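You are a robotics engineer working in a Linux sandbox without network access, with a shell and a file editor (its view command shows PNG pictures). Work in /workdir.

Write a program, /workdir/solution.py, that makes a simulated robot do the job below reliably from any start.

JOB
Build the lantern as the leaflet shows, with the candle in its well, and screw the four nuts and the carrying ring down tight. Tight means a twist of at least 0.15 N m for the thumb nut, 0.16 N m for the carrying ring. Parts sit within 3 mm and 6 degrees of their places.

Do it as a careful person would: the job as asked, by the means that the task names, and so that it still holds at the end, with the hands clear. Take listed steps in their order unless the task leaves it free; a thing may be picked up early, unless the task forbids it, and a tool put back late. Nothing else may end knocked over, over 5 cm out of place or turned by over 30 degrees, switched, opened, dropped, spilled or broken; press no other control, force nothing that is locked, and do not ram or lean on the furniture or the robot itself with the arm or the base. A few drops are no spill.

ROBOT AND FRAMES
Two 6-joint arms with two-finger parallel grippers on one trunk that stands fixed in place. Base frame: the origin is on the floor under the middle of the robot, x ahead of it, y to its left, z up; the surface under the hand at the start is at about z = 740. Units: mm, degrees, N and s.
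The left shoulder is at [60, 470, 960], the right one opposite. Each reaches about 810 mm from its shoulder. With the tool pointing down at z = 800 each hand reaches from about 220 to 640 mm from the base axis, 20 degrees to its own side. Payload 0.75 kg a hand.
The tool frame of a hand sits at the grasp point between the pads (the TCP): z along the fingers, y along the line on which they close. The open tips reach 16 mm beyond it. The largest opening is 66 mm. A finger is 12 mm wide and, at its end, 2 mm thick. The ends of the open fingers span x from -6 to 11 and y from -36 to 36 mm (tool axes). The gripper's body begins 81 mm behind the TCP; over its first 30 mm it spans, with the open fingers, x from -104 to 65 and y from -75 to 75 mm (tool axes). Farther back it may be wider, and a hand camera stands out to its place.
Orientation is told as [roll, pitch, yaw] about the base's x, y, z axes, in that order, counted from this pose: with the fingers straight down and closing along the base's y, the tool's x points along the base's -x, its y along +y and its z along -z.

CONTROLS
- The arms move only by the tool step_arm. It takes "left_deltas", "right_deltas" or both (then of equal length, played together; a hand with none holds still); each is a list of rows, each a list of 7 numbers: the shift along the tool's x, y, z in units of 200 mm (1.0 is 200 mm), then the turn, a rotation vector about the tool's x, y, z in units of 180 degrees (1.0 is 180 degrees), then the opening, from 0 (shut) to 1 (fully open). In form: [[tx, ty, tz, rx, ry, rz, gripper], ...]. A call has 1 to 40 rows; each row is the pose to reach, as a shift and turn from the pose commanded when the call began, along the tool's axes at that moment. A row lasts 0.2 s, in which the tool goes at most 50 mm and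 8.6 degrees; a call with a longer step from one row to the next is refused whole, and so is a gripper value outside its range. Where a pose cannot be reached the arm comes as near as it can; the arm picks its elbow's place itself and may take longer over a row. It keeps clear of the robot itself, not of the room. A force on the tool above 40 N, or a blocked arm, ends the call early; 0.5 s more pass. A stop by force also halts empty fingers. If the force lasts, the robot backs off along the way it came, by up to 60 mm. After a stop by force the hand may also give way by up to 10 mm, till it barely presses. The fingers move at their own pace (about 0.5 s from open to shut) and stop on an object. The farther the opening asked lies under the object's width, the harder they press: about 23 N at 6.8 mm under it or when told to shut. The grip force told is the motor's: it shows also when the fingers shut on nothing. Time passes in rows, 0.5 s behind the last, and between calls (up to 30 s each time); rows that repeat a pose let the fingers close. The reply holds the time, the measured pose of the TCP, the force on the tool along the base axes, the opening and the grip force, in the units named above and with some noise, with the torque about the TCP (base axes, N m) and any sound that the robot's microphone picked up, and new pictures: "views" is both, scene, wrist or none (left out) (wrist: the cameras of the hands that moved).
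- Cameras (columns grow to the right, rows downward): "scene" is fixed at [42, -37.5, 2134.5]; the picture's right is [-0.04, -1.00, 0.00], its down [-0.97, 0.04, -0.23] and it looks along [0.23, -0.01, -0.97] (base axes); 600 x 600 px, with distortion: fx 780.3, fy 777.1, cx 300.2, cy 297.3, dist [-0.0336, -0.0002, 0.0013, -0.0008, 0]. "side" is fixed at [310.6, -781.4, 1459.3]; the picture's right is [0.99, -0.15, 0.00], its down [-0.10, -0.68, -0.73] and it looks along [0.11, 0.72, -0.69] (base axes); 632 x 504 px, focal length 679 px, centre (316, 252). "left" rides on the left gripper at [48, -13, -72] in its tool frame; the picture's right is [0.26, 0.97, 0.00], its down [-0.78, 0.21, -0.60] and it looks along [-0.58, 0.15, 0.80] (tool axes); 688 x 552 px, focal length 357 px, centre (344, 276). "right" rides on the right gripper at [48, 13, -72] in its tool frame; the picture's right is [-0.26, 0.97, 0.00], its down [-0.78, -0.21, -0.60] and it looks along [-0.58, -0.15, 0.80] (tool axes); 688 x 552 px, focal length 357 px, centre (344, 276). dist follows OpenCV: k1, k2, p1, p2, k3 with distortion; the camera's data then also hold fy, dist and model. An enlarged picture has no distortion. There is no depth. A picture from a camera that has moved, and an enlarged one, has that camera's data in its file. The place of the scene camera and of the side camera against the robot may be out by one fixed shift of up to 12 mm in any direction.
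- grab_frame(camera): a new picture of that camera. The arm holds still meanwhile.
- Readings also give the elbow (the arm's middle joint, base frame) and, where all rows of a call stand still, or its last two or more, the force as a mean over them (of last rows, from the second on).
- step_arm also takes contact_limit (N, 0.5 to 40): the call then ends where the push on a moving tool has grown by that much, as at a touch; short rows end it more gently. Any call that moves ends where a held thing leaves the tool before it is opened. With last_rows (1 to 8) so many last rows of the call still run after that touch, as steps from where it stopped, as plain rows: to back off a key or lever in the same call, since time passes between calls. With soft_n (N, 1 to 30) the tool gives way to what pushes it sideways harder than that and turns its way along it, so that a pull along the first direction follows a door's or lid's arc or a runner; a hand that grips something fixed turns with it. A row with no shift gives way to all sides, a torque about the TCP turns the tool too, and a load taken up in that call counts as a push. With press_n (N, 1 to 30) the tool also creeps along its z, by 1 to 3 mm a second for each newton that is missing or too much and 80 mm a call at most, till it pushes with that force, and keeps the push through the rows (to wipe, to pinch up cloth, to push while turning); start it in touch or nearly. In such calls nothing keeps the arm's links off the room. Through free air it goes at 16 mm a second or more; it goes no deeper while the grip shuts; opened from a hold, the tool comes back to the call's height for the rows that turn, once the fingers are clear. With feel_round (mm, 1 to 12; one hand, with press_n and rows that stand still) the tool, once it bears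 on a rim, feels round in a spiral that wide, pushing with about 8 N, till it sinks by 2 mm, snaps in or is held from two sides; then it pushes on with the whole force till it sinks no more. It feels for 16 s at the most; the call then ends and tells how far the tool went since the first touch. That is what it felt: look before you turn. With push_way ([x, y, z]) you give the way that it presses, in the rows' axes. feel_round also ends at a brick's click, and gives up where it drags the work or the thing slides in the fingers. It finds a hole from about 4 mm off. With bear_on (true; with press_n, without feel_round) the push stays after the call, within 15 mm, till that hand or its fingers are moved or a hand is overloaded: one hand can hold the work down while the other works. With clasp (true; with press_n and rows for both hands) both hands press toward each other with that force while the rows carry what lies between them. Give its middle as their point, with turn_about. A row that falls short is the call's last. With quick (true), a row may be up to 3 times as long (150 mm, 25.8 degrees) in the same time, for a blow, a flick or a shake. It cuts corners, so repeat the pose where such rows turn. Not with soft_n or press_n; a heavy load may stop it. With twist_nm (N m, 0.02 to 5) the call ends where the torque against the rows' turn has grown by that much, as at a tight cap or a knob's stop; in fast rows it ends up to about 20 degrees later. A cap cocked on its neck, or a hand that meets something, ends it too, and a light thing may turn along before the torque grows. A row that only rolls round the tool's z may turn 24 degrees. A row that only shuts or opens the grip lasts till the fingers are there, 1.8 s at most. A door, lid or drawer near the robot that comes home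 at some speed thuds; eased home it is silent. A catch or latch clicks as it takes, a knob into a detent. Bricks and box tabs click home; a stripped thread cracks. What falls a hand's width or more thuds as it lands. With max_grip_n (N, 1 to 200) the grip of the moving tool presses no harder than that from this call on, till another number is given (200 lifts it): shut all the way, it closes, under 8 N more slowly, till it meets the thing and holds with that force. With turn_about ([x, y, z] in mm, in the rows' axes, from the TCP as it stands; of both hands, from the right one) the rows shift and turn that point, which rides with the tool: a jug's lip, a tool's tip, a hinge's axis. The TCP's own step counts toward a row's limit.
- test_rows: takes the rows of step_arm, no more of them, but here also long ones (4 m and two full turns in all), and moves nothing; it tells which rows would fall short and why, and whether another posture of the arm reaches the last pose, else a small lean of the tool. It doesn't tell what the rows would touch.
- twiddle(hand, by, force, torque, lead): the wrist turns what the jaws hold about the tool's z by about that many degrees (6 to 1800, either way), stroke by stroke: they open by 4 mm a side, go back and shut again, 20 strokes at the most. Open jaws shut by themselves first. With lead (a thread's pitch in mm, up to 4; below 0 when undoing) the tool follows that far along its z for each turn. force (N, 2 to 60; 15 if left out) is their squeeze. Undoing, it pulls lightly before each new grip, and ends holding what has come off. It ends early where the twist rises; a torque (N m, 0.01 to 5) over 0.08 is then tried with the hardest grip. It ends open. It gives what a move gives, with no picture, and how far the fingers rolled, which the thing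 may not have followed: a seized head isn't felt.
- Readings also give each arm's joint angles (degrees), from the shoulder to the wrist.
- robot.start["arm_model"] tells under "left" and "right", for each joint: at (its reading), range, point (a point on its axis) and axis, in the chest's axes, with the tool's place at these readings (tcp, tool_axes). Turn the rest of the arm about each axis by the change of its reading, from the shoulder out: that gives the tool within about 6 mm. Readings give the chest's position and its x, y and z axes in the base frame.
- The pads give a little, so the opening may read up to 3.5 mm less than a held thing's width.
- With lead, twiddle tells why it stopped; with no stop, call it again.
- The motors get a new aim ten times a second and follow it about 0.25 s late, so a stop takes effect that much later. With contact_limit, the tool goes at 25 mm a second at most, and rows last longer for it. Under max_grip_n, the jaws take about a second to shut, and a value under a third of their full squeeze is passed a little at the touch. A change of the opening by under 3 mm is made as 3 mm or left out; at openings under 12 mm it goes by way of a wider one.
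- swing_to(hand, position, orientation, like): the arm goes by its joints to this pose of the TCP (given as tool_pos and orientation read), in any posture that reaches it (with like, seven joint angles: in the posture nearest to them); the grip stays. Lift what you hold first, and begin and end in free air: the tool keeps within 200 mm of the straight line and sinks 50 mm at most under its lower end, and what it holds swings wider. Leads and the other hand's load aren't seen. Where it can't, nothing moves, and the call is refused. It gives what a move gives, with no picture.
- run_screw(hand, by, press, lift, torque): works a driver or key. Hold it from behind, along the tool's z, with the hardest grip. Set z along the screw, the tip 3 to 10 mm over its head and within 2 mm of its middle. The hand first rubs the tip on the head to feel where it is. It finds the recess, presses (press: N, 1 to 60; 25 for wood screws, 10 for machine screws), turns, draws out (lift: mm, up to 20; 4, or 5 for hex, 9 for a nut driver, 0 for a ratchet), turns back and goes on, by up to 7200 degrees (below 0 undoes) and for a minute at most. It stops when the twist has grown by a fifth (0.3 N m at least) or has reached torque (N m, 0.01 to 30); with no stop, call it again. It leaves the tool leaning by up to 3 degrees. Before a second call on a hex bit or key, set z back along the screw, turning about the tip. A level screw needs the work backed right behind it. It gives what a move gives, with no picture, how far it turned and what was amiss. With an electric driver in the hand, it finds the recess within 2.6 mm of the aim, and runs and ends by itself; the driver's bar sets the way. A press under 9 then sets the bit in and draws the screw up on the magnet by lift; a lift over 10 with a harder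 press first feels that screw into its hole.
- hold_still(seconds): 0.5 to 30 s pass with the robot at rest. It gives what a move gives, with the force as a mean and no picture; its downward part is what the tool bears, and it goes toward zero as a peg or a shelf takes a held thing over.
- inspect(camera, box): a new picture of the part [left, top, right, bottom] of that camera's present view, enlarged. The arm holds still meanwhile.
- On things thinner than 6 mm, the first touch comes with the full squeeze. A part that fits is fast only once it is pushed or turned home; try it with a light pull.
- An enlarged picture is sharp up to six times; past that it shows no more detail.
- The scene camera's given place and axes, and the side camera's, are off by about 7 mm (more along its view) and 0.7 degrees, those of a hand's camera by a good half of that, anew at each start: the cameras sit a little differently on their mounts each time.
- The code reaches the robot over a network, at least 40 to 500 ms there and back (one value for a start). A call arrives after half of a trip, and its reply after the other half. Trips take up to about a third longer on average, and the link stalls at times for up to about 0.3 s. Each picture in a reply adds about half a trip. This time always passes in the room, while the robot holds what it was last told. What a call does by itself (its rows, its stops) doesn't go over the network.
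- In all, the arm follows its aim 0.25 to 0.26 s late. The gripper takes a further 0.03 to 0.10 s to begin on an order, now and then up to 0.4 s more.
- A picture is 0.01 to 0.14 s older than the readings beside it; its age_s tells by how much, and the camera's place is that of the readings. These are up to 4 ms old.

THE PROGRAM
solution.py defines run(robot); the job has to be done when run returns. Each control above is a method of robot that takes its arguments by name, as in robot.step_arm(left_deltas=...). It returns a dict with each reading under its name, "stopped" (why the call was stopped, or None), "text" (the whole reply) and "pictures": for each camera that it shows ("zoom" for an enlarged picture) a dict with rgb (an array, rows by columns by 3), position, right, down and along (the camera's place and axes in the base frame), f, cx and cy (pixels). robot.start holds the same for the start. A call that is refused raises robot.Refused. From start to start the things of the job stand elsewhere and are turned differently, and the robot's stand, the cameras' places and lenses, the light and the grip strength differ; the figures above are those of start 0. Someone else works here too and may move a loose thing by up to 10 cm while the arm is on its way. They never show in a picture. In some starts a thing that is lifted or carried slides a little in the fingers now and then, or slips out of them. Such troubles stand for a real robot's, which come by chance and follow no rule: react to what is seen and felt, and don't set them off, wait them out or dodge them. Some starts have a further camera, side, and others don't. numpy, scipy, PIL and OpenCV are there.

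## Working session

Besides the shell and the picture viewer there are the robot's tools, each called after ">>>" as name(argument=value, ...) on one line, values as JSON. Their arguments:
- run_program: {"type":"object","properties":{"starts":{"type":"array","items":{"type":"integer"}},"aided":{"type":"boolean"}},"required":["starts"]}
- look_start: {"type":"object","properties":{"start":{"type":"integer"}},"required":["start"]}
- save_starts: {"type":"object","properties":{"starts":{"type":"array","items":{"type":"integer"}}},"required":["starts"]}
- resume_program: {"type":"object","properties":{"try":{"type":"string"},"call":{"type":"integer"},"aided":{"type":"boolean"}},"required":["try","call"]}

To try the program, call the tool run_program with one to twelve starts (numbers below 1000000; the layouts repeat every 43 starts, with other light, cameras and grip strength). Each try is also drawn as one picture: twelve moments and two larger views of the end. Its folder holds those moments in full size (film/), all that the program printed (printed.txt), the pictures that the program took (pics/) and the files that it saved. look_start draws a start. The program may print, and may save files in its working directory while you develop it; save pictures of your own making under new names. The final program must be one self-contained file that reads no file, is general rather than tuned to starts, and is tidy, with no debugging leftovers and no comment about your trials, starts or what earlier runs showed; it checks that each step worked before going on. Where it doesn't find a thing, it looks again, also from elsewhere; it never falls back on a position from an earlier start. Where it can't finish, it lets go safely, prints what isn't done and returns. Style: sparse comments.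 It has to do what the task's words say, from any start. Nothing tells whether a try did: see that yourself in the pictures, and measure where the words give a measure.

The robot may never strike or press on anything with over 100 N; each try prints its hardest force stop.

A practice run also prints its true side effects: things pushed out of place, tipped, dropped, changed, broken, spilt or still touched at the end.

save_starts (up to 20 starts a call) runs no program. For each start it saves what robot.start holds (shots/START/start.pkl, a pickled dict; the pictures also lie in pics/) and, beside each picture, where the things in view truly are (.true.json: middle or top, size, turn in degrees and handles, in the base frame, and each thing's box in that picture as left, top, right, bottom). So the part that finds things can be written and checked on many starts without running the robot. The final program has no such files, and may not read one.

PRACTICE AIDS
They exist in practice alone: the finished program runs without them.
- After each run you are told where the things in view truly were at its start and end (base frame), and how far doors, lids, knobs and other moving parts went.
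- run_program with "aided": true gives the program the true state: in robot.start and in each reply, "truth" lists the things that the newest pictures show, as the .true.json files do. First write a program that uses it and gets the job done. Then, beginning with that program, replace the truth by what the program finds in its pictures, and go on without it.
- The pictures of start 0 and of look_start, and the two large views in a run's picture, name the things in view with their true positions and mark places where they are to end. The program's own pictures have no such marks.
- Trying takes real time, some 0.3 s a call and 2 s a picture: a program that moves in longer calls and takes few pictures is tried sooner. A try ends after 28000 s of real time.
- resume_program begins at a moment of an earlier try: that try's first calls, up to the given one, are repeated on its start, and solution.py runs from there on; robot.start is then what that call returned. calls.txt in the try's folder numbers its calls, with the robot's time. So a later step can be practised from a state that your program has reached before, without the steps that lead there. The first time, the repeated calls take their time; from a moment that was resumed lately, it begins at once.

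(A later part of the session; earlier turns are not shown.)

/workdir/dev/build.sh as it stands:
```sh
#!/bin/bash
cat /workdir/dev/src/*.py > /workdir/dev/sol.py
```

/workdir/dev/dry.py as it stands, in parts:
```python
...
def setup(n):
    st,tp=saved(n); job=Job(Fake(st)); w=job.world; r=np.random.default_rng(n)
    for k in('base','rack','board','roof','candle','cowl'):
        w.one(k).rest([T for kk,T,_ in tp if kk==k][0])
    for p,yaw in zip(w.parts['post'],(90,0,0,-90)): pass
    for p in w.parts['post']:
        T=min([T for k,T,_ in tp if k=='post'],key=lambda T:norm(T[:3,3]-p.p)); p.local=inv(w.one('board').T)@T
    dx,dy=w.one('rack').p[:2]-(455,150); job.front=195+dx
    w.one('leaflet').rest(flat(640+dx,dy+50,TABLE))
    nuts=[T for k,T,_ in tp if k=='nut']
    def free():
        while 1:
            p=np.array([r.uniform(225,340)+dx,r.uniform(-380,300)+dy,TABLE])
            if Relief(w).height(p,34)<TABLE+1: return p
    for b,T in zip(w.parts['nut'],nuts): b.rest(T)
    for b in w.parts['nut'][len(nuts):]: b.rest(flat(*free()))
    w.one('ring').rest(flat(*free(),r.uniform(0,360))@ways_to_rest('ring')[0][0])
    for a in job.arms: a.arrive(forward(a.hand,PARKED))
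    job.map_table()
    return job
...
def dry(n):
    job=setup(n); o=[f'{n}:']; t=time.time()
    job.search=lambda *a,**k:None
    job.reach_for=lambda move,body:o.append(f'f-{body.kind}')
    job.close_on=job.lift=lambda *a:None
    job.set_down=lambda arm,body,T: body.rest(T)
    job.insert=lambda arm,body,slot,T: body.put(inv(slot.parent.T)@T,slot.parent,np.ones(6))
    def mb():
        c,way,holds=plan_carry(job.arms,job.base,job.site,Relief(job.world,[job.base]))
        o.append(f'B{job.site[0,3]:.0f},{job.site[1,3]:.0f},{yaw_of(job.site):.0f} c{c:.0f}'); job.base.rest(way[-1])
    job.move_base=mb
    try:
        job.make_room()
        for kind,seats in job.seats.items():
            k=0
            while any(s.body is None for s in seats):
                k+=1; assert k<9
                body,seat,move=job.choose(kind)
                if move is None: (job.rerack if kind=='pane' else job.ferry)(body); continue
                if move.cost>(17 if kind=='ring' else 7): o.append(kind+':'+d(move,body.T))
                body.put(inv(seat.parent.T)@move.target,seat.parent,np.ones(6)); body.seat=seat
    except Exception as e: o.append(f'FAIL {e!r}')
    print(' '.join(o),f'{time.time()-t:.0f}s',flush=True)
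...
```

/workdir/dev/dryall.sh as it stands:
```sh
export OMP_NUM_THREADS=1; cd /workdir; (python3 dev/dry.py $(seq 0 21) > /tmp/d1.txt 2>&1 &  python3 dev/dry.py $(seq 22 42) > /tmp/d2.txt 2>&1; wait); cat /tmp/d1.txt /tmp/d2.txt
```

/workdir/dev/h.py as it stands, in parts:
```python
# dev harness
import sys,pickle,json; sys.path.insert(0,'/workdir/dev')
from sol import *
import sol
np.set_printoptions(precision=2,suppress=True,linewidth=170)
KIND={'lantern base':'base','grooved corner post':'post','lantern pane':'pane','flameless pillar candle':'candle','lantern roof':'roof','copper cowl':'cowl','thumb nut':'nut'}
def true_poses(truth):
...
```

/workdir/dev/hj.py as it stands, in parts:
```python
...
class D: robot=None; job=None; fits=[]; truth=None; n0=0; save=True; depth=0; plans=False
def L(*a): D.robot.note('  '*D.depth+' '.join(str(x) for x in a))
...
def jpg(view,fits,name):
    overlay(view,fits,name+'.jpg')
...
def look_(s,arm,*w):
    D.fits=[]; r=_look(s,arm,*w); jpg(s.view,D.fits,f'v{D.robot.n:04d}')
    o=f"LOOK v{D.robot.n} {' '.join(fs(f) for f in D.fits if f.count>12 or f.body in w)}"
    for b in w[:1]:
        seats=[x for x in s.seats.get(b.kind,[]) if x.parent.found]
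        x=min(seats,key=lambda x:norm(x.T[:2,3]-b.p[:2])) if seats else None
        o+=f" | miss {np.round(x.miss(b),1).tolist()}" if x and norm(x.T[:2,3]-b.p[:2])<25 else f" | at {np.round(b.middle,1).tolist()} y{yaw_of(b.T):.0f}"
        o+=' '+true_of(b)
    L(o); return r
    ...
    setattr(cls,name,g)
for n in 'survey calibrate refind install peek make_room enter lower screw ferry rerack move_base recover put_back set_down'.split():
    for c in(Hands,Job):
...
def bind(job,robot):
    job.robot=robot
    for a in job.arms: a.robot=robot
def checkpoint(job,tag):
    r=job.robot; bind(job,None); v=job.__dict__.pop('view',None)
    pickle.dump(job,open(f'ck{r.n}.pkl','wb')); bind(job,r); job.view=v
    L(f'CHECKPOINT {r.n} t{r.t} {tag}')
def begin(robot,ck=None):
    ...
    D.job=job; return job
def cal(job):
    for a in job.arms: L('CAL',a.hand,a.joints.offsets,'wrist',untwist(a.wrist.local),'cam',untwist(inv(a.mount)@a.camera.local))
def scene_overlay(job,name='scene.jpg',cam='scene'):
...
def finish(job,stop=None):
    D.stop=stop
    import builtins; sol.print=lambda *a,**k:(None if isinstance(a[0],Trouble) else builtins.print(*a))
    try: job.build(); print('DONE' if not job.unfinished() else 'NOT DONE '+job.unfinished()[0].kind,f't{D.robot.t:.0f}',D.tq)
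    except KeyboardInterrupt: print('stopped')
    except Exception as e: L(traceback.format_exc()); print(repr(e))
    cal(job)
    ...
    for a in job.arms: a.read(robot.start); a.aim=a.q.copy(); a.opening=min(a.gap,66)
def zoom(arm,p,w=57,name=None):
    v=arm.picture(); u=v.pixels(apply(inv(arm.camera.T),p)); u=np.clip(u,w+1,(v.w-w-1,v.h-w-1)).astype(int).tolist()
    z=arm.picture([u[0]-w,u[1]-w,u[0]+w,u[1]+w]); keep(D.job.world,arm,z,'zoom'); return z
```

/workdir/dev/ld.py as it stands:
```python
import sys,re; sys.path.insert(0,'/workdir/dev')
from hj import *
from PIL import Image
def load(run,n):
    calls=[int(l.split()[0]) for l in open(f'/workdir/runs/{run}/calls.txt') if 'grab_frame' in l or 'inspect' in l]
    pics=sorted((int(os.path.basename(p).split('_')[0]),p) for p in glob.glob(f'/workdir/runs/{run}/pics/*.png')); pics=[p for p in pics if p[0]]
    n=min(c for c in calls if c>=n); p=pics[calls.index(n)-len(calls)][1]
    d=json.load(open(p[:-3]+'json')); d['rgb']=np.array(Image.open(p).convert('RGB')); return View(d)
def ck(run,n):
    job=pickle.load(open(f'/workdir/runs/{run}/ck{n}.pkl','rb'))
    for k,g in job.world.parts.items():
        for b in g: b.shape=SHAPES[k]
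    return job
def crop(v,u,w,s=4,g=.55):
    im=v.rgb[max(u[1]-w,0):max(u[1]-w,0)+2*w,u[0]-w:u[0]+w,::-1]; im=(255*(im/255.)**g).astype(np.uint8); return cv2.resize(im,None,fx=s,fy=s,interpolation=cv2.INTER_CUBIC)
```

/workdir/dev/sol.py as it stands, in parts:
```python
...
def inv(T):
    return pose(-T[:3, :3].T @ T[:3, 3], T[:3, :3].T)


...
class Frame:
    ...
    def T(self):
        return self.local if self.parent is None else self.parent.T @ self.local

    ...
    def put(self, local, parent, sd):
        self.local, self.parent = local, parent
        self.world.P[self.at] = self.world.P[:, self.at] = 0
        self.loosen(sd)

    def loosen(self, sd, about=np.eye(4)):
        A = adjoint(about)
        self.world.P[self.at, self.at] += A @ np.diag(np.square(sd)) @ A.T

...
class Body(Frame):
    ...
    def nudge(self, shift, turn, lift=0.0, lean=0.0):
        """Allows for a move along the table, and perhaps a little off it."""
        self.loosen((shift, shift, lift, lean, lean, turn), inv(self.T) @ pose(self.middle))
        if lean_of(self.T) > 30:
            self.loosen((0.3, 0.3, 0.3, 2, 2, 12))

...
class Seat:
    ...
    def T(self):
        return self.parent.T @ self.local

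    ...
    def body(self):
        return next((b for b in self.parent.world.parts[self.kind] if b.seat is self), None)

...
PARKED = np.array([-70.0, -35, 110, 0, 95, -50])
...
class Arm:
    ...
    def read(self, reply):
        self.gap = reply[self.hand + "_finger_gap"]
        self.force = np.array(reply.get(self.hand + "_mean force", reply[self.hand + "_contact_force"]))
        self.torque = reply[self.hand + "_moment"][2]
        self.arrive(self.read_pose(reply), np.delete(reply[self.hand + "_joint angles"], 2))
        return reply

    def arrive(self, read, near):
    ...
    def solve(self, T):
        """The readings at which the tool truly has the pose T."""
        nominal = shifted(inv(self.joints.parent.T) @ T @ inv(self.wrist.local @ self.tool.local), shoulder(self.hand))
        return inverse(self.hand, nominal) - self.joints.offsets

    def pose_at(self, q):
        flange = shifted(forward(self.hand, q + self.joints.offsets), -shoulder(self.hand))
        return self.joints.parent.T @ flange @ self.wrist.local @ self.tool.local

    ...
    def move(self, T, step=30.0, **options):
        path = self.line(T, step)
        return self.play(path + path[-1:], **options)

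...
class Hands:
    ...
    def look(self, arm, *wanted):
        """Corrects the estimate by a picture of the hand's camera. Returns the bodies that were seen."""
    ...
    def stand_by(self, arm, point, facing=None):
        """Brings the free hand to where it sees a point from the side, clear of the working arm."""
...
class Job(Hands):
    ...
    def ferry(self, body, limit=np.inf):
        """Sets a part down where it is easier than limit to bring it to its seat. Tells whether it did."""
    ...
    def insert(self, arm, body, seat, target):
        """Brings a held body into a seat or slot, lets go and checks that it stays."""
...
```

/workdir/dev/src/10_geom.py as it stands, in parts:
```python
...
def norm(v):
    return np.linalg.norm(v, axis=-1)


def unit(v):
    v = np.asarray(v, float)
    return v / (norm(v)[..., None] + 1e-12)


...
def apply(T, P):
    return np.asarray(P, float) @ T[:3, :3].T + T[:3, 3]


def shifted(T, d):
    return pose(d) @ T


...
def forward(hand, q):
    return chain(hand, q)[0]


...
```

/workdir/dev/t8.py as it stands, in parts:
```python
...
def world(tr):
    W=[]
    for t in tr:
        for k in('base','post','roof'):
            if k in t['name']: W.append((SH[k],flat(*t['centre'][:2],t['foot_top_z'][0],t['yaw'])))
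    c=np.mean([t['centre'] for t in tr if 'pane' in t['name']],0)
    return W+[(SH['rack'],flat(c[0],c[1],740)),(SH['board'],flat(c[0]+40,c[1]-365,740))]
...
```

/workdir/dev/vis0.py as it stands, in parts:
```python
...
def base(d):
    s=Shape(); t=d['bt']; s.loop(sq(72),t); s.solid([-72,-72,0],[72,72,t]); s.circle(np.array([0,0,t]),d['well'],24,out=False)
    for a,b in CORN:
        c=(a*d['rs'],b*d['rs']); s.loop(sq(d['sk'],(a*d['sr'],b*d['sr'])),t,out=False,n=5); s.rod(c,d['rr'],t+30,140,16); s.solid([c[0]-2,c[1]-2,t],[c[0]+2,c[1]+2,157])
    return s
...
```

```bash
cd /workdir; cat dev/src/80_job.py
```

```text
# ---------------------------------------------------------------- the lantern

TIGHT = 0.18


def centred(body, rest):
    return shifted(rest, -apply(rest, body.shape.middle) * (1, 1, 0))


class Job(Hands):
    def __init__(self, robot):
        super().__init__(robot)
        self.seats = self.world.seats
        self.site, self.surveyed, self.sited = None, False, False

    def survey(self):
        parts = [body for kind in BIG + SMALL for body in self.world.parts[kind]]
        self.park(*self.arms)
        sights = [self.sight(name) for name in self.cameras]
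        for sight in sights:
            self.discover(sight, parts[:4])
        self.search(parts[:4], any_way=False)
        any(sight.find_leaflet() for sight in sights)
        for sight in sights:
            self.discover(sight, parts)
        self.front = sights[0].table_front()
        for post in self.world.parts["post"]:
            self.read_grooves(post, sights[0].close_up([post]), sights[0].camera)
        for arm in self.arms:
            self.calibrate(arm)
        self.search(parts, any_way=False)
        self.map_table()
        self.surveyed = True

    def site_costs(self, sites):
        """How awkward it is to screw at each of these poses of the base, and how near other things are."""
        world = self.world
        small = [body for kind in SMALL for body in world.parts[kind]]
        relief = Relief(world, [self.base] + small)
        foot = Solid(box((-72, -72, 0), (72, 72, 1))).skin(24) @ sites[:, :3, :3].transpose(0, 2, 1) + sites[:, None, :3, 3]
        costs = sum(weight * (relief.height(foot, margin).max(1) > TABLE + 1)
                    for margin, weight in ((10, 1000), (26, 3), (44, 1)))
        costs = costs + 1000 * (foot[..., 0].min(1) < self.front) * (norm(sites[:, :3, 3] - self.base.p) > 1)
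        for body in small:
            inside = abs(np.einsum("nji,nj->ni", sites[:, :3, :3], body.middle - sites[:, :3, 3])[:, :2]).max(1)
            costs = costs + 1.5 * (inside < 100 + body.shape.solids[0].radius)
        for point in [(50 * a, 50 * b, 185) for a, b in CORNERS] + [(0, 0, 255)]:
            at = sites[:, :3, :3] @ point + sites[:, :3, 3]
            costs = costs + np.min([arm.strain(upright(arm, at)) for arm in self.arms], 0)
        return costs

    def choose_site(self):
        """Where the lantern is best built."""
        here = self.base.T
        places = grid((240, here[1, 3] - 140), (480, here[1, 3] + 140), 10).reshape(-1, 3)
        sites = np.array([here] + [flat(*p, yaw) for p in places for yaw in range(0, 90, 15)])
        costs = self.site_costs(sites) + norm(sites[:, :3, 3] - here[:3, 3]) / 120 - 5 * (np.arange(len(sites)) == 0)
        picked = [k for k in np.argsort(costs)[:600:4] if costs[k] < 500]
        sites, costs = sites[picked], costs[picked]
        for kind in ("post", "pane", "roof"):
            targets = [T for site in sites for T, _ in self.seat_targets(kind, site)]
            bodies = self.world.parts[kind]
            table = np.array([least_costs(self.arms, body, targets, self.seats[kind][0].entry + 12) for body in bodies])
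            table = table.reshape(len(bodies), len(sites), len(bodies), -1).min(3).transpose(1, 0, 2)
            costs = costs + [0.7 * t[linear_sum_assignment(t)].sum() for t in table]
        best, least = here, np.inf
        for k in np.argsort(costs)[:15]:
            if costs[k] < least:
                carry = plan_carry(self.arms, self.base, sites[k], self.cleared(sites[k]))[0] if picked[k] else 5
                if costs[k] + 0.3 * (carry - 5) < least:
                    best, least = sites[k], costs[k] + 0.3 * (carry - 5)
        return best

    def in_the_way(self, site):
        """The small parts that lie on the site, or too near it to be taken later."""
        found = []
        for body in (b for kind in SMALL for b in self.world.parts[kind]):
            gap = abs(apply(inv(site) @ body.T, body.shape.points)[:, :2]).max(1).min() - 72
            if gap < 14 or (gap < 90 and not self.can_take(body, body.T, site)):
                found.append(body)
        return found

    def cleared(self, site):
        small = [b for kind in SMALL for b in self.world.parts[kind]]
        return Relief(self.world, [self.base] + [b for b in small if abs(apply(inv(site), b.middle)[:2]).max() < 100])

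    def seat_targets(self, kind, site=None):
        """The poses that a part of this kind may be brought to, with the lantern at site, and their seats."""
        found = []
        for seat in self.seats[kind]:
            local = seat.local if seat.parent is self.base else self.seats["roof"][0].local @ seat.local
            if seat.body is None:
                found += [(T, seat) for T in seat.targets(seat.T if site is None else site @ local)]
        return found

    def can_take(self, body, T, site=None):
        """The best move of a body from T to its seat: now, or once the lantern stands at site."""
        targets = [T for T, _ in self.seat_targets(body.kind, site)]
        before = Relief(self.world, [body] + [self.base] * (site is not None), site)
        after = before if site is None else Relief(self.world, self.world.bodies)
        return plan_move(self.arms, body, T, targets[::1 + len(targets) // 30], self.seats[body.kind][0].entry + 12, before, after, True)

    def make_room(self):
        self.search([body for kind in BIG + SMALL for body in self.world.parts[kind]])
        self.site = self.choose_site()
        for body in self.in_the_way(self.site):
            self.ferry(body)
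        if norm(self.site[:3, 3] - self.base.p) > 3:
            self.move_base()
        self.site, self.sited = None, True

    def free_places(self, body, rest, relief):
        """Where on the table there is room for a body in the pose rest, the handiest places first."""
        size = int(norm(apply(rest, body.shape.points)[:, :2]).max())
        places = self.places[relief.height(self.places, size + 18) < TABLE + 1]
        strain = np.min([arm.strain(upright(arm, places + 20 * Z)) for arm in self.arms], 0).clip(0, 9)
        hemmed = sum(relief.height(places, size + margin) > TABLE + 30 for margin in (36, 60, 90))
        picked = []
        for place in places[np.argsort(norm(places - body.p) / 150 + strain + hemmed)]:
            if len(picked) < 30 and all(norm(place - other) > 40 for other in picked):
                picked.append(place)
        return picked

    def stopovers(self, body):
        """Free slots, or else free places on the table: for each, the poses that the body may take there."""
        for slot in self.world.slots.get(body.kind, []):
            if slot.empty:
                yield slot, slot.targets()
        if body.kind not in self.world.slots:
            ways = [rest for rest, _ in ways_to_rest(body.kind)][:1 + (body.kind == "ring")]
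            rests = [centred(body, rest @ flat(0, 0, 0, roll)) for rest in ways for roll in (0, 180)[:len(ways)]]
            for place in self.free_places(body, rests[0], Relief(self.world, [body], self.site)):
                yield None, [flat(*place, yaw) @ rest for rest in rests for yaw in range(0, 360, 30)]

    def ferry(self, body, limit=np.inf):
        """Sets a part down where it is easier than limit to bring it to its seat. Tells whether it did."""
        before, after, options = Relief(self.world, [body]), Relief(self.world, [body], self.site), []
        for slot, targets in self.stopovers(body):
            if body.kind == "ring":
                targets = [T for T in targets if T[2, :3] @ body.T[2, :3] > 0.5]
                targets = [T for T in targets if self.can_take(body, T, self.site)]
            move = targets and plan_move(self.arms, body, body.T, targets, 30, before, after)
            onward = move and self.can_take(body, move.target, self.site)
            if onward:
                options.append((0.5 * move.cost + onward.cost, onward.cost, move, slot))
            if len(options) >= 4:
                break
        options = [option for option in options if option[1] < limit]
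        if not options and limit == np.inf:
            raise Trouble(f"the {body.kind} cannot be brought to its place")
        if options:
            _, _, move, slot = min(options, key=lambda option: option[0])
            self.reach_for(move, body)
            self.close_on(move, body)
            self.stow(move.arm, body, slot, move.target)
        return bool(options)

    def stow(self, arm, body, slot, target):
        if slot:
            self.insert(arm, body, slot, target)
        else:
            self.lift(arm, body)
            self.set_down(arm, body, target)

    def move_base(self):
        """Carries the base to the site with both hands."""
        base, grasps = self.base, GRASPS["base"]
        _, way, holds = plan_carry(self.arms, base, self.site, Relief(self.world, [base]))
        if way is None:
            raise Trouble("the base cannot be carried")
        for arm, G in zip(self.arms, holds):
            arm.opening = grasps.opening
            self.approach(arm, base, shifted(base.T @ G, 45 * Z), alone=arm is self.arms[0])
        way[0], way[1] = base.T, shifted(base.T, (way[1][2, 3] - TABLE) * Z)
        goals = [base.T @ G for G in holds]
        play({arm: arm.line(T, 12) for arm, T in zip(self.arms, goals)})
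        for arm, T in zip(self.arms, goals):
            arm.settle(T, PAD, 1.2, 3)
        for arm in self.arms:
            arm.shut(grasps.width)
            self.check_hold(arm, base)
        way = [between(A, B, t) for A, B in zip(way, way[1:]) for t in np.linspace(0, 1, 2 + int(norm(B[:3, 3] - A[:3, 3]) / 8))[1:]]
        stopped = play({arm: [arm.solve(T @ G) for T in way + way[-1:]] for arm, G in zip(self.arms, holds)}, free=False)
        base.rest(level(between(*(arm.T @ inv(G) for arm, G in zip(self.arms, holds)), 0.5), ways_to_rest("base")), 4, 2)
        for arm in self.arms:
            arm.play([arm.q], free=False)
            arm.grip(grasps.opening)
        play({arm: arm.line(shifted(arm.T, 45 * Z), 12) for arm in self.arms})
        if not self.sees(self.arms[0], base) or stopped:
            raise Trouble("the base did not arrive")

    def choose(self, kind):
        """The next part of a kind, its seat and the way there, if there is one."""
        loose = [b for b in self.world.parts[kind] if b.seat is None]
        self.search(loose)
        loose.sort(key=lambda b: norm(b.p - shoulder(self.nearest_arm(b.p).hand)))
        seats = [seat for seat in self.seats[kind] if seat.body is None]
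        rise = seats[0].entry + 12
        table = np.array([[least_costs(self.arms, body, seat.targets(), rise).min() for seat in seats] for body in loose])
        pairs = [(body, seat) for body in loose for seat in seats if norm((body.p - seat.T[:3, 3])[:2]) < 15]
        pairs += [(body, seats[k]) for body, k in zip(loose, linear_sum_assignment(table)[1])]
        for body, seat in pairs + [(body, seat) for body in loose for seat in seats]:
            relief = Relief(self.world, [body])
            move = plan_move(self.arms, body, body.T, seat.targets(), rise, relief, relief, True)
            if move:
                return body, seat, move
        return loose[0], None, None

    def install(self, kind):
        body, seat, move = self.choose(kind)
        if move is None:
            return self.ferry(body)
        if move.cost > 13 and not seat.guides(body) and self.ferry(body, move.cost - 5):
            return
        self.reach_for(move, body)
        if not seat.takes(body):
            self.close_on(move, body)
            self.insert(move.arm, body, seat, move.target)
        body.attach(seat.parent)
        self.world.assume(body, seat.nearest(body), (0.5, 0.5, 20 if seat.thread else 0.05, 0.2, 0.2, 2))
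        body.seat = seat
        if kind == "pane":
            self.review_posts(self.eyes(move.arm)[0])

    def review_posts(self, arm):
        """Notes the posts that the hand's last picture shows lifted onto the rims of their sockets."""
        for seat in self.seats["post"]:
            post = seat.body
            if post and self.world.prefer(arm.view, arm.camera, post, [shifted(seat.local, 5 * Z)], 5):
                post.seat = None
                post.loosen((1, 1, 1, 0.5, 0.5, 5))

    def insert(self, arm, body, seat, target):
        """Brings a held body into a seat or slot, lets go and checks that it stays."""
        guided = seat.guides(body)
        if not guided:
            self.lift(arm, body)
            self.travel(arm, shifted(target, (seat.T[2, 3] + seat.entry + 12 - target[2, 3]) * Z) @ inv(body.local))
            self.check_hold(arm, body)
        if body.kind in ("pane", "ring"):
            self.stand_by(arm, apply(seat.T, (seat.entry + 10) * Z), seat.T[:3, 1] if body.kind == "pane" else None)
        if not self.watch(arm, body, seat, 2) and not guided:
            self.peek(arm, body, seat)
        if not guided:
            self.enter(arm, body, seat)
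        if not seat.thread:
            self.lower(arm, body, seat)
        self.let_go(arm, body, arm.width + 10)
        body.attach(seat.parent)
        body.loosen((0.7, 0.7, 1.5, 0.7, 0.7, 1))
        seat.holder.nudge(1, 0.7)
        self.confirm(arm, body)
        if not seat.takes(body):
            raise Trouble(f"the {body.kind} does not sit in its place")

    def watch(self, arm, body, seat, slack=1):
        """Measures a held body against what it goes into. Tells whether that showed."""
        self.check_hold(arm, body)
        seat.holder.nudge(1.0, 0.7)
        first, *others = self.eyes(arm)
        for by in (slack, 4, 9):
            self.slacken(body, by)
            seen = self.look(first, seat.parent, body)
            if body in seen:
                break
        seen += [b for eye in others for b in self.look(eye, seat.parent, body)]
        if body not in seen:
            raise Trouble(f"the {body.kind} was not seen in the hand")
        return seat.holder in seen or seat.parent in seen

    def peek(self, arm, body, seat):
        """Steps back to see past a held body."""
        here, holder = arm.T, seat.holder
        back = -unit(arm.camera.T[:3, 2] * (1, 1, 0))
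        for far in (90, 150):
            self.travel(arm, arm.pose_at(raised(arm, shifted(here, far * back), here[2, 3] + 5)))
            holder.nudge(far / 30, far / 50)
            if holder in self.look(arm):
                return self.travel(arm, self.over(body, seat, seat.entry + 12))
        raise Trouble(f"the {holder.kind} was not seen")

    @staticmethod
    def over(body, seat, height):
        """The tool's pose with the held body so high above its seat."""
        return shifted(seat.nearest(body), height * Z) @ inv(body.local)

    def enter(self, arm, body, seat):
        """Sways a held body on the rod, grooves or well until it sinks in."""
        twist_by, ease = 2.0 * (body.kind in ("pane", "roof")), 0
        for attempt in range(14):
            foot = body.local[:3, 3]
            arm.settle(self.over(body, seat, seat.entry + 5), foot, 1.3, 3)
            T = self.over(body, seat, seat.entry + ease)
            arm.sway(T, foot, (0.5, 3.5), (2, min(5 + attempt, 9)), (0, twist_by), lead_in=arm.line(T, 2))
            ease += np.clip((arm.force[2] - 4.5) / 3, -1, 1.5)
            for _ in range(3):
                bearing = arm.force[2] > 4.5
                self.watch(arm, body, seat)
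                if seat.guides(body) and seat.sunk(body) > seat.bite:
                    return
                if bearing or seat.sunk(body) > seat.bite:
                    break
                T = self.over(body, seat, seat.entry - seat.sunk(body) - 2)
                arm.sway(T, foot, (1, 3), (1.5, 3), (0, twist_by / 2), 6, arm.line(T, 2))
            for _ in range(3):
                if seat.miss(body)[2] < seat.entry + 7:
                    arm.move(shifted(arm.T, (seat.entry + 14 - seat.miss(body)[2]) * Z), step=6)
            self.watch(arm, body, seat)
        raise Trouble(f"the {body.kind} did not go in")

    def lower(self, arm, body, seat):
        """Slides a held body down its guide and works it home."""
        for attempt in range(14 if body.kind == "post" else 7):
            height, middle = seat.miss(body)[2], apply(body.local, body.shape.middle)
            T = self.over(body, seat, max(height - 3, 0) if body.kind == "post" else 0)
            if height > 16:
                arm.move(self.over(body, seat, 8), step=12, free=False, contact_limit=14)
            elif body.kind != "post" or height < 3.3:
                arm.sway(self.over(body, seat, 0), middle, (1, 3), (0, 1.5), rows=4, lead_in=arm.line(T, 3))
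            elif attempt % 2 or attempt == 0:
                arm.sway(self.over(body, seat, 5), middle, (0, 2.5), (1, 3), (2.5, 1), 18, arm.line(T, 3))
            else:
                arm.grip(arm.width + 4)
                arm.sway(arm.T, middle, (0, 0), (5, 5))
                arm.move(T)
                arm.grip(0)
                body.loosen((0.5, 0.5, 3, 1, 1, 1))
            self.watch(arm, body, seat)
            if seat.miss(body)[2] < 1.5:
                return
            if norm(seat.miss(body)[:2]) > 8:
                break
        raise Trouble(f"the {body.kind} did not go home")

    @staticmethod
    def stroke_start(arm, seat, height=0.0, ahead=1.0):
        """The tool's pose with the wrist wound back over a nut or the ring, whose axis lies ahead of the tool's."""
        body, way = seat.body, SIDE[arm.hand]
        at = apply(seat.T, (0, 0, max(seat.miss(body)[2], 0) + height + (4.5 if body.kind == "ring" else 6.5)))
        q = arm.solve(upright(arm, at) @ arm.wrist.local @ arm.tool.local)
        q[5] = -158 * way
        if body.kind == "ring":
            askew = wrap(yaw_of(arm.pose_at(q) @ pose(R=TOOL_DOWN)) - yaw_of(body.T) - 68, 180) + 68
            q[5] += way * np.clip(askew, 0, 136)
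        return arm.pose_at(q) @ pose(-ahead * X)

    def screw(self, seat):
        """Turns a nut or the ring down stroke by stroke, and then tightens it slowly."""
        body, ring = seat.body, seat.kind == "ring"
        arm = min(self.arms, key=lambda arm: arm.strain(upright(arm, body.p + 20 * Z)))
        width, opening, span, clear = (24, 50, 180, 55) if ring else (20.5, 31, 316, 26)
        arm.opening, snug, firm = opening, False, 0
        self.approach(arm, body, self.stroke_start(arm, seat, clear))
        arm.move(self.stroke_start(arm, seat, 4), step=12)
        for _ in range(24):
            arm.settle(self.stroke_start(arm, seat, ahead=3 if snug else 1), PAD, 1.2, 4)
            arm.shut(width)
            self.check_hold(arm, body)
            start = arm.q[5]
            twisted = self.tighten(arm) if snug else 0
            snug = twisted > 0.1 if snug else bool(arm.roll(span, 12, twist_nm=0.15))
            firm += (twisted > TIGHT) + (twisted > TIGHT + 0.035)
            by = abs(arm.q[5] - start)
            body.local = body.local @ flat(0, 0, -by / 360, -by)
            body.loosen((0.2, 0.2, 0.5, 0.3, 0.3, 4 + 6 * snug))
            arm.grip(opening)
            if firm < 2:
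                arm.roll(-by, 23.5)
            self.base.nudge(1.5, 1 + 3 * snug)
            self.confirm(arm, body)
            if firm >= 2:
                seat.tight = seat.holds(body)
                break
        arm.rise(clear + 20)
        if not seat.tight:
            raise Trouble(f"the {body.kind} did not come tight")

    @staticmethod
    def tighten(arm):
        """Turns on in small steps until the twist is ample or the pads slip. Returns the twist held."""
        torques = []
        while len(torques) < 3 or (len(torques) < 11 and arm.gripping and np.mean(torques[-3:]) < TIGHT + 0.055):
            arm.roll(4, 1.5)
            torques.append(arm.torque)
        return np.convolve(torques, np.ones(3) / 3, "valid").max()

    def put_back(self, arm, body):
        """Sets a held body down wherever that is easiest."""
        relief = Relief(self.world)
        options = [(slot, T) for slot, targets in self.stopovers(body) for T in targets]
        tools = np.array([T for _, T in options]).reshape(-1, 4, 4) @ inv(body.local)
        costs = arm.strain(tools) + arm.strain(shifted(tools, 40 * Z)) + norm(tools[:, :3, 3] - arm.tool.p) / 200
        for k in np.argsort(costs)[:np.isfinite(costs).sum()]:
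            if np.isfinite(relief.crowding(tools[k], arm.width + 14)):
                return self.stow(arm, body, *options[k])
        raise Trouble(f"there is no place to set the {body.kind} down")

    def free_hands(self):
        """Leaves a held part on its guide or at a free place, and raises the hands."""
        for arm in self.arms:
            body = arm.held
            seats = self.seats[body.kind] + self.world.slots.get(body.kind, []) if body else []
            seat = next((seat for seat in seats if seat.guides(body)), None)
            if body and not arm.gripping:
                body.forget()
            elif seat:
                self.let_go(arm, body, arm.width + 10)
                body.attach(seat.parent)
                body.loosen((1, 1, 8, 2, 2, 2))
                self.confirm(arm, body)
            elif body:
                self.put_back(arm, body)
            if arm.opening == 0:
                arm.play([arm.q], free=False)
                arm.grip(min(arm.gap + 12, MAX_GAP))
                arm.rise(50)

    def recover(self):
        self.free_hands()
        self.park(*self.arms)
        if self.base.found:
            self.base.nudge(3, 2)
            sight = self.sight("scene")
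            if not sight.confirms(self.base, 0.5):
                sight.track(self.base)

    def unfinished(self):
        return [seat for seats in self.seats.values() for seat in seats if not seat.done]

    def advance(self):
        kind = self.unfinished()[0].kind
        started = [seat for seat in self.unfinished() if seat.body is not None]
        if not self.surveyed:
            self.survey()
        elif not self.sited:
            self.make_room()
        elif started:
            self.screw(started[0])
        else:
            self.install(kind)

    def build(self):
        step, setbacks = self.advance, 0
        for _ in range(100):
            if setbacks > 15 or not self.unfinished():
                break
            try:
                step()
                step = self.advance
            except (Trouble, self.robot.Refused) as trouble:
                print(trouble)
                setbacks += 1
                step = self.advance if isinstance(trouble, Moved) else self.recover
        self.withdraw()

    def withdraw(self):
        for _ in range(3):
            try:
                self.free_hands()
                self.park(*self.arms)
                break
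            except (Trouble, self.robot.Refused) as trouble:
                print(trouble)
        left = [f"a {seat.kind} is not {'tight' if seat.body else 'in its place'}" for seat in self.unfinished()]
        print("Not done: " + "; ".join(left) if left else "The lantern is built.")


def run(robot):
    Job(robot).build()
```

```bash
cd /workdir; nproc; free -g; cat /tmp/ed.py; cat dev/lg; cat dev/mv; python3 - <<'E'
import re
s=open('dev/h.py').read()
s=s.replace("import sys,pickle,json; sys.path.insert(0,'/workdir/dev')","import os\nfor k in('OMP_NUM_THREADS','OPENBLAS_NUM_THREADS','MKL_NUM_THREADS'): os.environ[k]='1'\nimport sys,pickle,json,time; sys.path.insert(0,'/workdir/dev')")
s=s.replace("import sol\n","import sol\ncv2.setNumThreads(1)\n")
open('dev/h.py','w').write(s)
s=open('dev/hj.py').read()
s=s.replace("jpg(s.view,","jpg(arm.view,")
s=s.replace('o=f"LOOK v{D.robot.n} ','o=f"LOOK {arm.hand[0]} v{D.robot.n} ')
s=s.replace("'survey calibrate refind install peek make_room enter lower screw ferry rerack move_base recover put_back set_down'","'survey calibrate install peek make_room enter lower screw ferry stand_by move_base recover put_back set_down free_hands search confirm'")
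s=s.replace("v=job.__dict__.pop('view',None)","v=[a.view for a in job.arms]\n    for a in job.arms: a.view=None")
s=s.replace("bind(job,r); job.view=v","bind(job,r)\n    for a,x in zip(job.arms,v): a.view=x")
s=s[:s.index('def zoom(')]
s=s.replace("sol.print=lambda *a,**k:(None if isinstance(a[0],Trouble) else builtins.print(*a))","sol.print=lambda *a,**k:(None if getattr(a[0],'told',0) else builtins.print(*a))")
s=s.replace("    cal(job)\ndef resync","    cal(job); L('CPU',time.process_time())\ndef resync")
s=s.replace(" search confirm'"," search'")
open('dev/hj.py','w').write(s)
s=open('dev/dry.py').read()
s=s.replace("a.arrive(forward(a.hand,PARKED))","a.arrive(forward(a.hand,PARKED),PARKED)")
s=s.replace("if move is None: (job.rerack if kind=='pane' else job.ferry)(body); continue","if move is None: job.ferry(body); continue\n                if move.cost>13 and job.ferry(body,move.cost-5): continue")
s=s.replace("                body.put(inv(seat.parent.T)@move.target","""                if kind in('pane','ring'):
                    arm=move.arm; other=[a for a in job.arms if a is not arm][0]
                    q=arm.solve(shifted(move.target,(seat.T[2,3]+seat.entry+12-move.target[2,3])*Z)@move.held); arm.arrive(forward(arm.hand,q),q)
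                    got=[]; other.play=lambda path:got.append(path[-1]); t1=time.time()
                    job.stand_by(arm,apply(seat.T,(seat.entry+10)*Z),seat.T[:3,1] if kind=='pane' else None)
                    if got:
                        C=other.pose_at(got[0])@other.camera.local; v=apply(seat.T,(seat.entry+10)*Z)-C[:3,3]
                        o.append(f'w{norm(v):.0f}/{abs(unit(v)@seat.T[:3,1]):.1f}')
                    else: o.append('NOWIT-'+kind)
                    arm.arrive(forward(arm.hand,PARKED),PARKED)
                body.put(inv(seat.parent.T)@move.target""")
open('dev/dry.py','w').write(s)
E
bash dev/build.sh; time python3 dev/dry.py 0 8
```

```text
2
               total        used        free      shared  buff/cache   available
Mem:               3           0           3           0           0           3
Swap:              0           0           0

def sub(f,a,b):
    p=f'/workdir/dev/src/{f}.py'; s=open(p).read(); assert s.count(a)==1,(f,a,s.count(a)); open(p,'w').write(s.replace(a,b))
def cut(f,a,b,new):
    p=f'/workdir/dev/src/{f}.py'; s=open(p).read(); i=s.index(a); j=s.index(b,i) if b else len(s); open(p,'w').write(s[:i]+new+s[j:])
#!/bin/bash
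# lg RUN [from] [to] [-s]: log without step lines (or with, -s), between call numbers
awk -v a=${2:-0} -v b=${3:-99999} -v s=$4 '/^#[0-9]/{n=substr($1,2)+0; if(s&&n>=a&&n<=b){$2="";print}; next} n>=a&&n<=b{ sub(/^ +/,""); print (s?"":n" ") $0}' /workdir/runs/$1/log.txt | sed -E 's/, /,/g; s/\.0([],])/\1/g' | cut -c1-${W:-200}
#!/bin/bash
# mv RUN cols scale n... : montage of the first overlay at or after each call number
r=/workdir/runs/$1; c=$2; s=$3; shift 3; f=()
for n in "$@"; do for k in $(seq $n $((n+30))); do p=$(printf "$r/v%04d.jpg" $k); [ -f $p ] && { f+=($p); break; }; done; done
python3 /workdir/dev/mont.py /workdir/view/a.png $c $s "${f[@]}"
0: f-nut f-nut B280,-17,0 c5 w270/0.8 w270/0.9 w270/0.9 w310/0.8 w230/0.7 12s
8: B320,-10,0 c6 w270/0.7 pane:l7/22 w270/0.9 w270/0.9 w310/0.8 w230/0.7 10s
real	0m22.882s
user	0m20.388s
sys	0m1.837s
```

```bash
cd /workdir; time bash dev/dryall.sh
```

```text
0: f-nut f-nut B280,-17,0 c5 w270/0.8 w270/0.9 w270/0.9 w310/0.8 w230/0.7 12s
1: f-ring B310,-1,60 c4 w270/0.9 w270/0.9 w270/0.9 w270/0.8 w230/0.8 12s
2: f-nut B290,7,75 c5 w270/0.8 w270/0.9 w270/0.9 w270/0.7 f-ring w230/0.7 16s
3: B280,-22,0 c5 w270/0.8 pane:l7/22 w270/0.9 w270/0.9 w310/0.8 f-ring w230/0.4 15s
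4: f-candle B320,16,0 c6 w270/0.7 w270/0.9 w270/0.9 w310/0.8 nut:r10/39 w230/0.6 10s
5: f-cowl B270,-9,0 c6 w270/0.8 w270/0.7 w270/0.9 w270/0.9 f-ring w230/0.6 16s
6: f-nut f-nut f-ring B320,-17,0 c7 pane:l9/31 w230/0.8 w270/0.7 w270/0.9 w310/0.8 nut:r9/39 w230/0.5 12s
7: B400,81,45 c9 post:r7/22 post:r15/46 post:r12/46 post:r10/39 f-candle w270/0.9 w270/0.9 w270/0.8 FAIL Trouble('the pane cannot be brought to its place') 5s
8: B320,-10,0 c6 w270/0.7 pane:l7/22 w270/0.9 w270/0.9 w310/0.8 w230/0.7 10s
9: f-ring B270,17,0 c4 w270/0.8 w310/0.7 w270/0.9 w270/0.9 w230/0.4 14s
10: f-nut f-candle w270/0.9 w360/0.6 w310/0.7 w230/0.8 f-ring w230/0.8 17s
11: f-ring B310,-21,75 c8 f-candle w270/0.9 w230/0.8 w270/0.8 w270/0.8 w230/0.6 15s
12: B290,-29,0 c6 pane:l12/39 w230/0.9 w270/0.8 w270/0.9 w230/0.7 f-ring w230/0.7 12s
13: f-cowl B280,-61,0 c8 pane:r8/22 w270/0.9 w270/0.9 w270/0.8 w310/0.8 w270/0.8 13s
14: f-nut f-nut f-ring B320,-10,0 c7 w270/0.7 pane:l7/22 w270/0.9 w270/0.9 w310/0.8 w230/0.6 11s
15: B330,18,0 c6 post:r7/22 w270/0.7 w270/0.9 w270/0.9 w310/0.8 w230/0.8 9s
16: f-nut B270,-3,0 c6 w310/0.7 w270/0.8 w270/0.9 w270/0.9 f-ring w230/0.4 15s
17: f-nut B320,-32,0 c8 w270/0.8 w270/0.9 w310/0.8 pane:l12/39 w230/0.9 nut:r10/39 w230/0.7 8s
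18: f-candle f-nut B280,-60,0 c5 w270/0.9 w270/0.8 w270/0.9 w310/0.8 f-ring w270/0.8 17s
19: f-candle pane:r7/22 w230/0.8 pane:r10/39 w230/0.8 w230/0.8 w230/0.8 w230/0.3 12s
20: f-cowl f-nut f-ring B280,-11,0 c7 w270/0.8 w270/0.9 w270/0.9 w310/0.8 w230/0.7 16s
21: f-nut B320,22,0 c4 post:r7/22 w270/0.7 w270/0.9 w270/0.9 w310/0.8 w230/0.6 8s
22: f-nut f-nut B290,-32,0 c7 pane:l12/39 w230/0.9 w270/0.8 w270/0.9 w310/0.8 w230/0.5 14s
23: f-cowl B310,-119,75 c5 f-candle w270/0.8 w270/0.9 w270/0.9 pane:l8/22 w230/0.8 f-ring w230/0.6 18s
24: f-cowl f-nut B280,-15,0 c6 w270/0.8 w270/0.9 w270/0.9 w310/0.8 w230/0.5 15s
25: f-nut B270,-13,0 c5 w270/0.8 w270/0.9 w270/0.9 w310/0.8 ring:r18/14 w230/0.4 14s
26: f-ring B310,-21,75 c5 w270/0.9 w230/0.8 w270/0.8 w270/0.8 w230/0.8 13s
27: B270,7,0 c6 w270/0.8 w310/0.7 w270/0.9 w270/0.9 w230/0.7 14s
28: B370,-126,0 c7 f-candle pane:r8/31 w230/0.8 pane:l9/31 w230/0.9 f-pane pane:r10/31 w230/0.9 f-pane pane:r11/31 w230/0.8 cowl:l7/39 nut:r8/39 nut:r8/39 w230/0.7 9s
29: f-nut f-nut f-ring B340,-84,75 c5 f-candle pane:r20/39 w230/0.9 w270/0.9 w230/0.7 pane:l11/39 w230/0.8 w230/0.7 17s
30: f-ring B270,-12,0 c4 f-candle w270/0.8 w270/0.9 w270/0.9 w310/0.8 w230/0.5 14s
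31: B320,-10,0 c5 w270/0.7 w270/0.9 w310/0.8 pane:l9/22 w270/0.9 f-cowl w230/0.7 9s
32: B290,-12,75 c5 w270/0.8 w270/0.9 w270/0.9 w270/0.7 w230/0.8 10s
33: f-cowl f-nut f-ring B290,-28,0 c6 pane:l10/31 w230/0.8 w270/0.8 w270/0.9 w310/0.8 w230/0.4 18s
34: f-cowl B280,-8,0 c5 w270/0.8 w270/0.9 w270/0.9 w310/0.8 w230/0.7 11s
35: f-candle f-nut B320,22,0 c6 post:r7/22 w270/0.7 w270/0.9 w270/0.9 w310/0.8 w230/0.6 12s
36: B310,-18,75 c6 w270/0.9 w270/0.9 w270/0.8 w270/0.8 w230/0.6 9s
37: f-candle f-nut f-nut f-ring B270,-22,0 c6 w270/0.8 w270/0.9 w270/0.9 w310/0.8 w230/0.5 15s
38: f-nut f-nut B270,-28,0 c9 w270/0.8 pane:l9/31 w230/0.8 w270/0.9 w310/0.8 w230/0.8 15s
39: f-nut f-nut B300,13,60 c6 w270/0.9 w270/0.9 w270/0.8 w270/0.9 f-ring w230/0.8 18s
40: f-nut f-nut B300,-85,60 c7 f-candle w270/0.9 w270/0.9 w270/0.9 w270/0.9 f-ring w230/0.7 19s
41: f-cowl B370,75,0 c12 post:r8/31 f-post f-post f-post f-post f-post f-post FAIL AssertionError() 4s
42: f-nut B270,-8,0 c4 w270/0.7 w270/0.8 w270/0.9 w270/0.9 f-ring w230/0.8 15s
real	4m45.907s
user	8m41.272s
sys	0m30.775s
```

```bash
cd /workdir; ls runs | tail -9; grep CHECKPOINT runs/025_start27/log.txt | head -40; grep -c LOOK runs/025_start27/log.txt; tail -3 runs/025_start27/calls.txt
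```

```text
024_start15
025_start0
025_start15
025_start21
025_start27
025_start3
025_start32
025_start4
025_start8
CHECKPOINT 37 t52.4 prep
CHECKPOINT 37 t52.4 prep
CHECKPOINT 65 t105.3 post
CHECKPOINT 87 t141.0 post
CHECKPOINT 109 t179.3 post
CHECKPOINT 137 t225.8 post
CHECKPOINT 155 t259.9 candle
CHECKPOINT 177 t299.1 pane
CHECKPOINT 198 t334.6 pane
CHECKPOINT 220 t375.8 pane
CHECKPOINT 245 t418.4 pane
CHECKPOINT 269 t459.4 roof
CHECKPOINT 289 t495.3 cowl
CHECKPOINT 313 t535.7 nut
CHECKPOINT 373 t653.3 nut
CHECKPOINT 388 t677.0 nut
CHECKPOINT 456 t802.2 nut
CHECKPOINT 474 t828.6 nut
CHECKPOINT 531 t947.4 nut
CHECKPOINT 550 t979.9 nut
CHECKPOINT 615 t1107.1 nut
CHECKPOINT 642 t1158.3 ring
144
640 1151.8 s inspect
641 1158.3 s step_arm
642 1158.3 s grab_frame
```

```bash
cd /workdir; cat > dev/p1.py <<'E'
from ld import *
import cProfile,pstats
run='025_start27'
job=ck(run,245)
calls=[l.split() for l in open(f'/workdir/runs/{run}/calls.txt')]
v=load(run,245)
arm=min(job.arms,key=lambda a:norm(a.camera.p-v.told[:3,3]))
arm.picture=lambda:v
class R:
    n=0;truth=None
    def note(s,*a): print(*a)
D.robot=R(); os.chdir('/tmp')
body=[b for b in job.world.parts['pane'] if b.seat][-1]
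def go():
    for i in range(5):
        job.base.nudge(1,.7); body.loosen((.7,.7,1.5,.7,.7,1)); v.fields={}
        job.look(arm,body)
cProfile.run('go()','/tmp/prof'); pstats.Stats('/tmp/prof').sort_stats('tottime').print_stats(14)
E
cd dev; python3 p1.py 2>&1 | cut -c1-170
```

```text
Traceback (most recent call last):
  File "/workdir/dev/p1.py", line 18, in <module>
    cProfile.run('go()','/tmp/prof'); pstats.Stats('/tmp/prof').sort_stats('tottime').print_stats(14)
    ~~~~~~~~~~~~^^^^^^^^^^^^^^^^^^^^
  File "<string>", line 1, in <module>
  File "/workdir/dev/p1.py", line 17, in go
    job.look(arm,body)
    ~~~~~~~~^^^^^^^^^^
  File "/workdir/dev/hj.py", line 19, in look_
    D.fits=[]; r=_look(s,arm,*w); jpg(arm.view,D.fits,f'v{D.robot.n:04d}')
                                      ^^^^^^^^
AttributeError: 'Arm' object has no attribute 'view'
```

```bash
cd /workdir/dev; sed -i 's/^arm.picture=lambda:v/arm.picture=lambda:v; arm.view=v/' p1.py; python3 p1.py 2>&1 | cut -c1-170
```

```text
LOOK l v0 base+:0.76/401 board:0.88/17 pane:0.91/156 | miss [-0.0, -0.7, 1.3, 0.0, -0.0, -0.1] 
LOOK l v0 base+:0.75/401 board:0.88/17 pane:0.87/157 | miss [-0.1, -1.0, 1.9, -0.2, -0.1, -0.1] 
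LOOK l v0 base+:0.74/401 board:0.88/17 pane:0.87/157 | miss [-0.1, -1.0, 2.1, -0.2, -0.1, -0.1] 
LOOK l v0 base+:0.74/401 board:0.88/17 pane:0.88/157 | miss [-0.1, -1.0, 2.2, -0.2, -0.1, -0.1] 
LOOK l v0 base+:0.74/401 board:0.88/17 pane:0.88/157 | miss [-0.2, -1.0, 2.2, -0.2, -0.1, -0.1] 
Mon Dec 28 22:34:16 2026    /tmp/prof

         850096 function calls (849061 primitive calls) in 2.003 seconds

   Ordered by: internal time
   List reduced from 259 to 14 due to restriction <14>

   ncalls  tottime  percall  cumtime  percall filename:lineno(function)
    27000    0.614    0.000    0.614    0.000 {method 'reduce' of 'numpy.ufunc' objects}
       50    0.166    0.003    0.188    0.004 /workdir/dev/sol.py:460(lookup)
      165    0.072    0.000    0.247    0.001 /workdir/dev/sol.py:457(inside)
       15    0.069    0.005    0.973    0.065 /workdir/dev/sol.py:523(search)
      270    0.061    0.000    0.061    0.000 {remap}
       90    0.055    0.001    0.151    0.002 /workdir/dev/sol.py:478(edges_across)
     1360    0.046    0.000    0.046    0.000 {built-in method numpy._core._multiarray_umath.c_einsum}
       20    0.045    0.002    0.045    0.002 {GaussianBlur}
      115    0.043    0.000    0.558    0.005 /workdir/dev/sol.py:825(unhidden)
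     1140    0.041    0.000    0.100    0.000 /workdir/dev/sol.py:172(hides)
```

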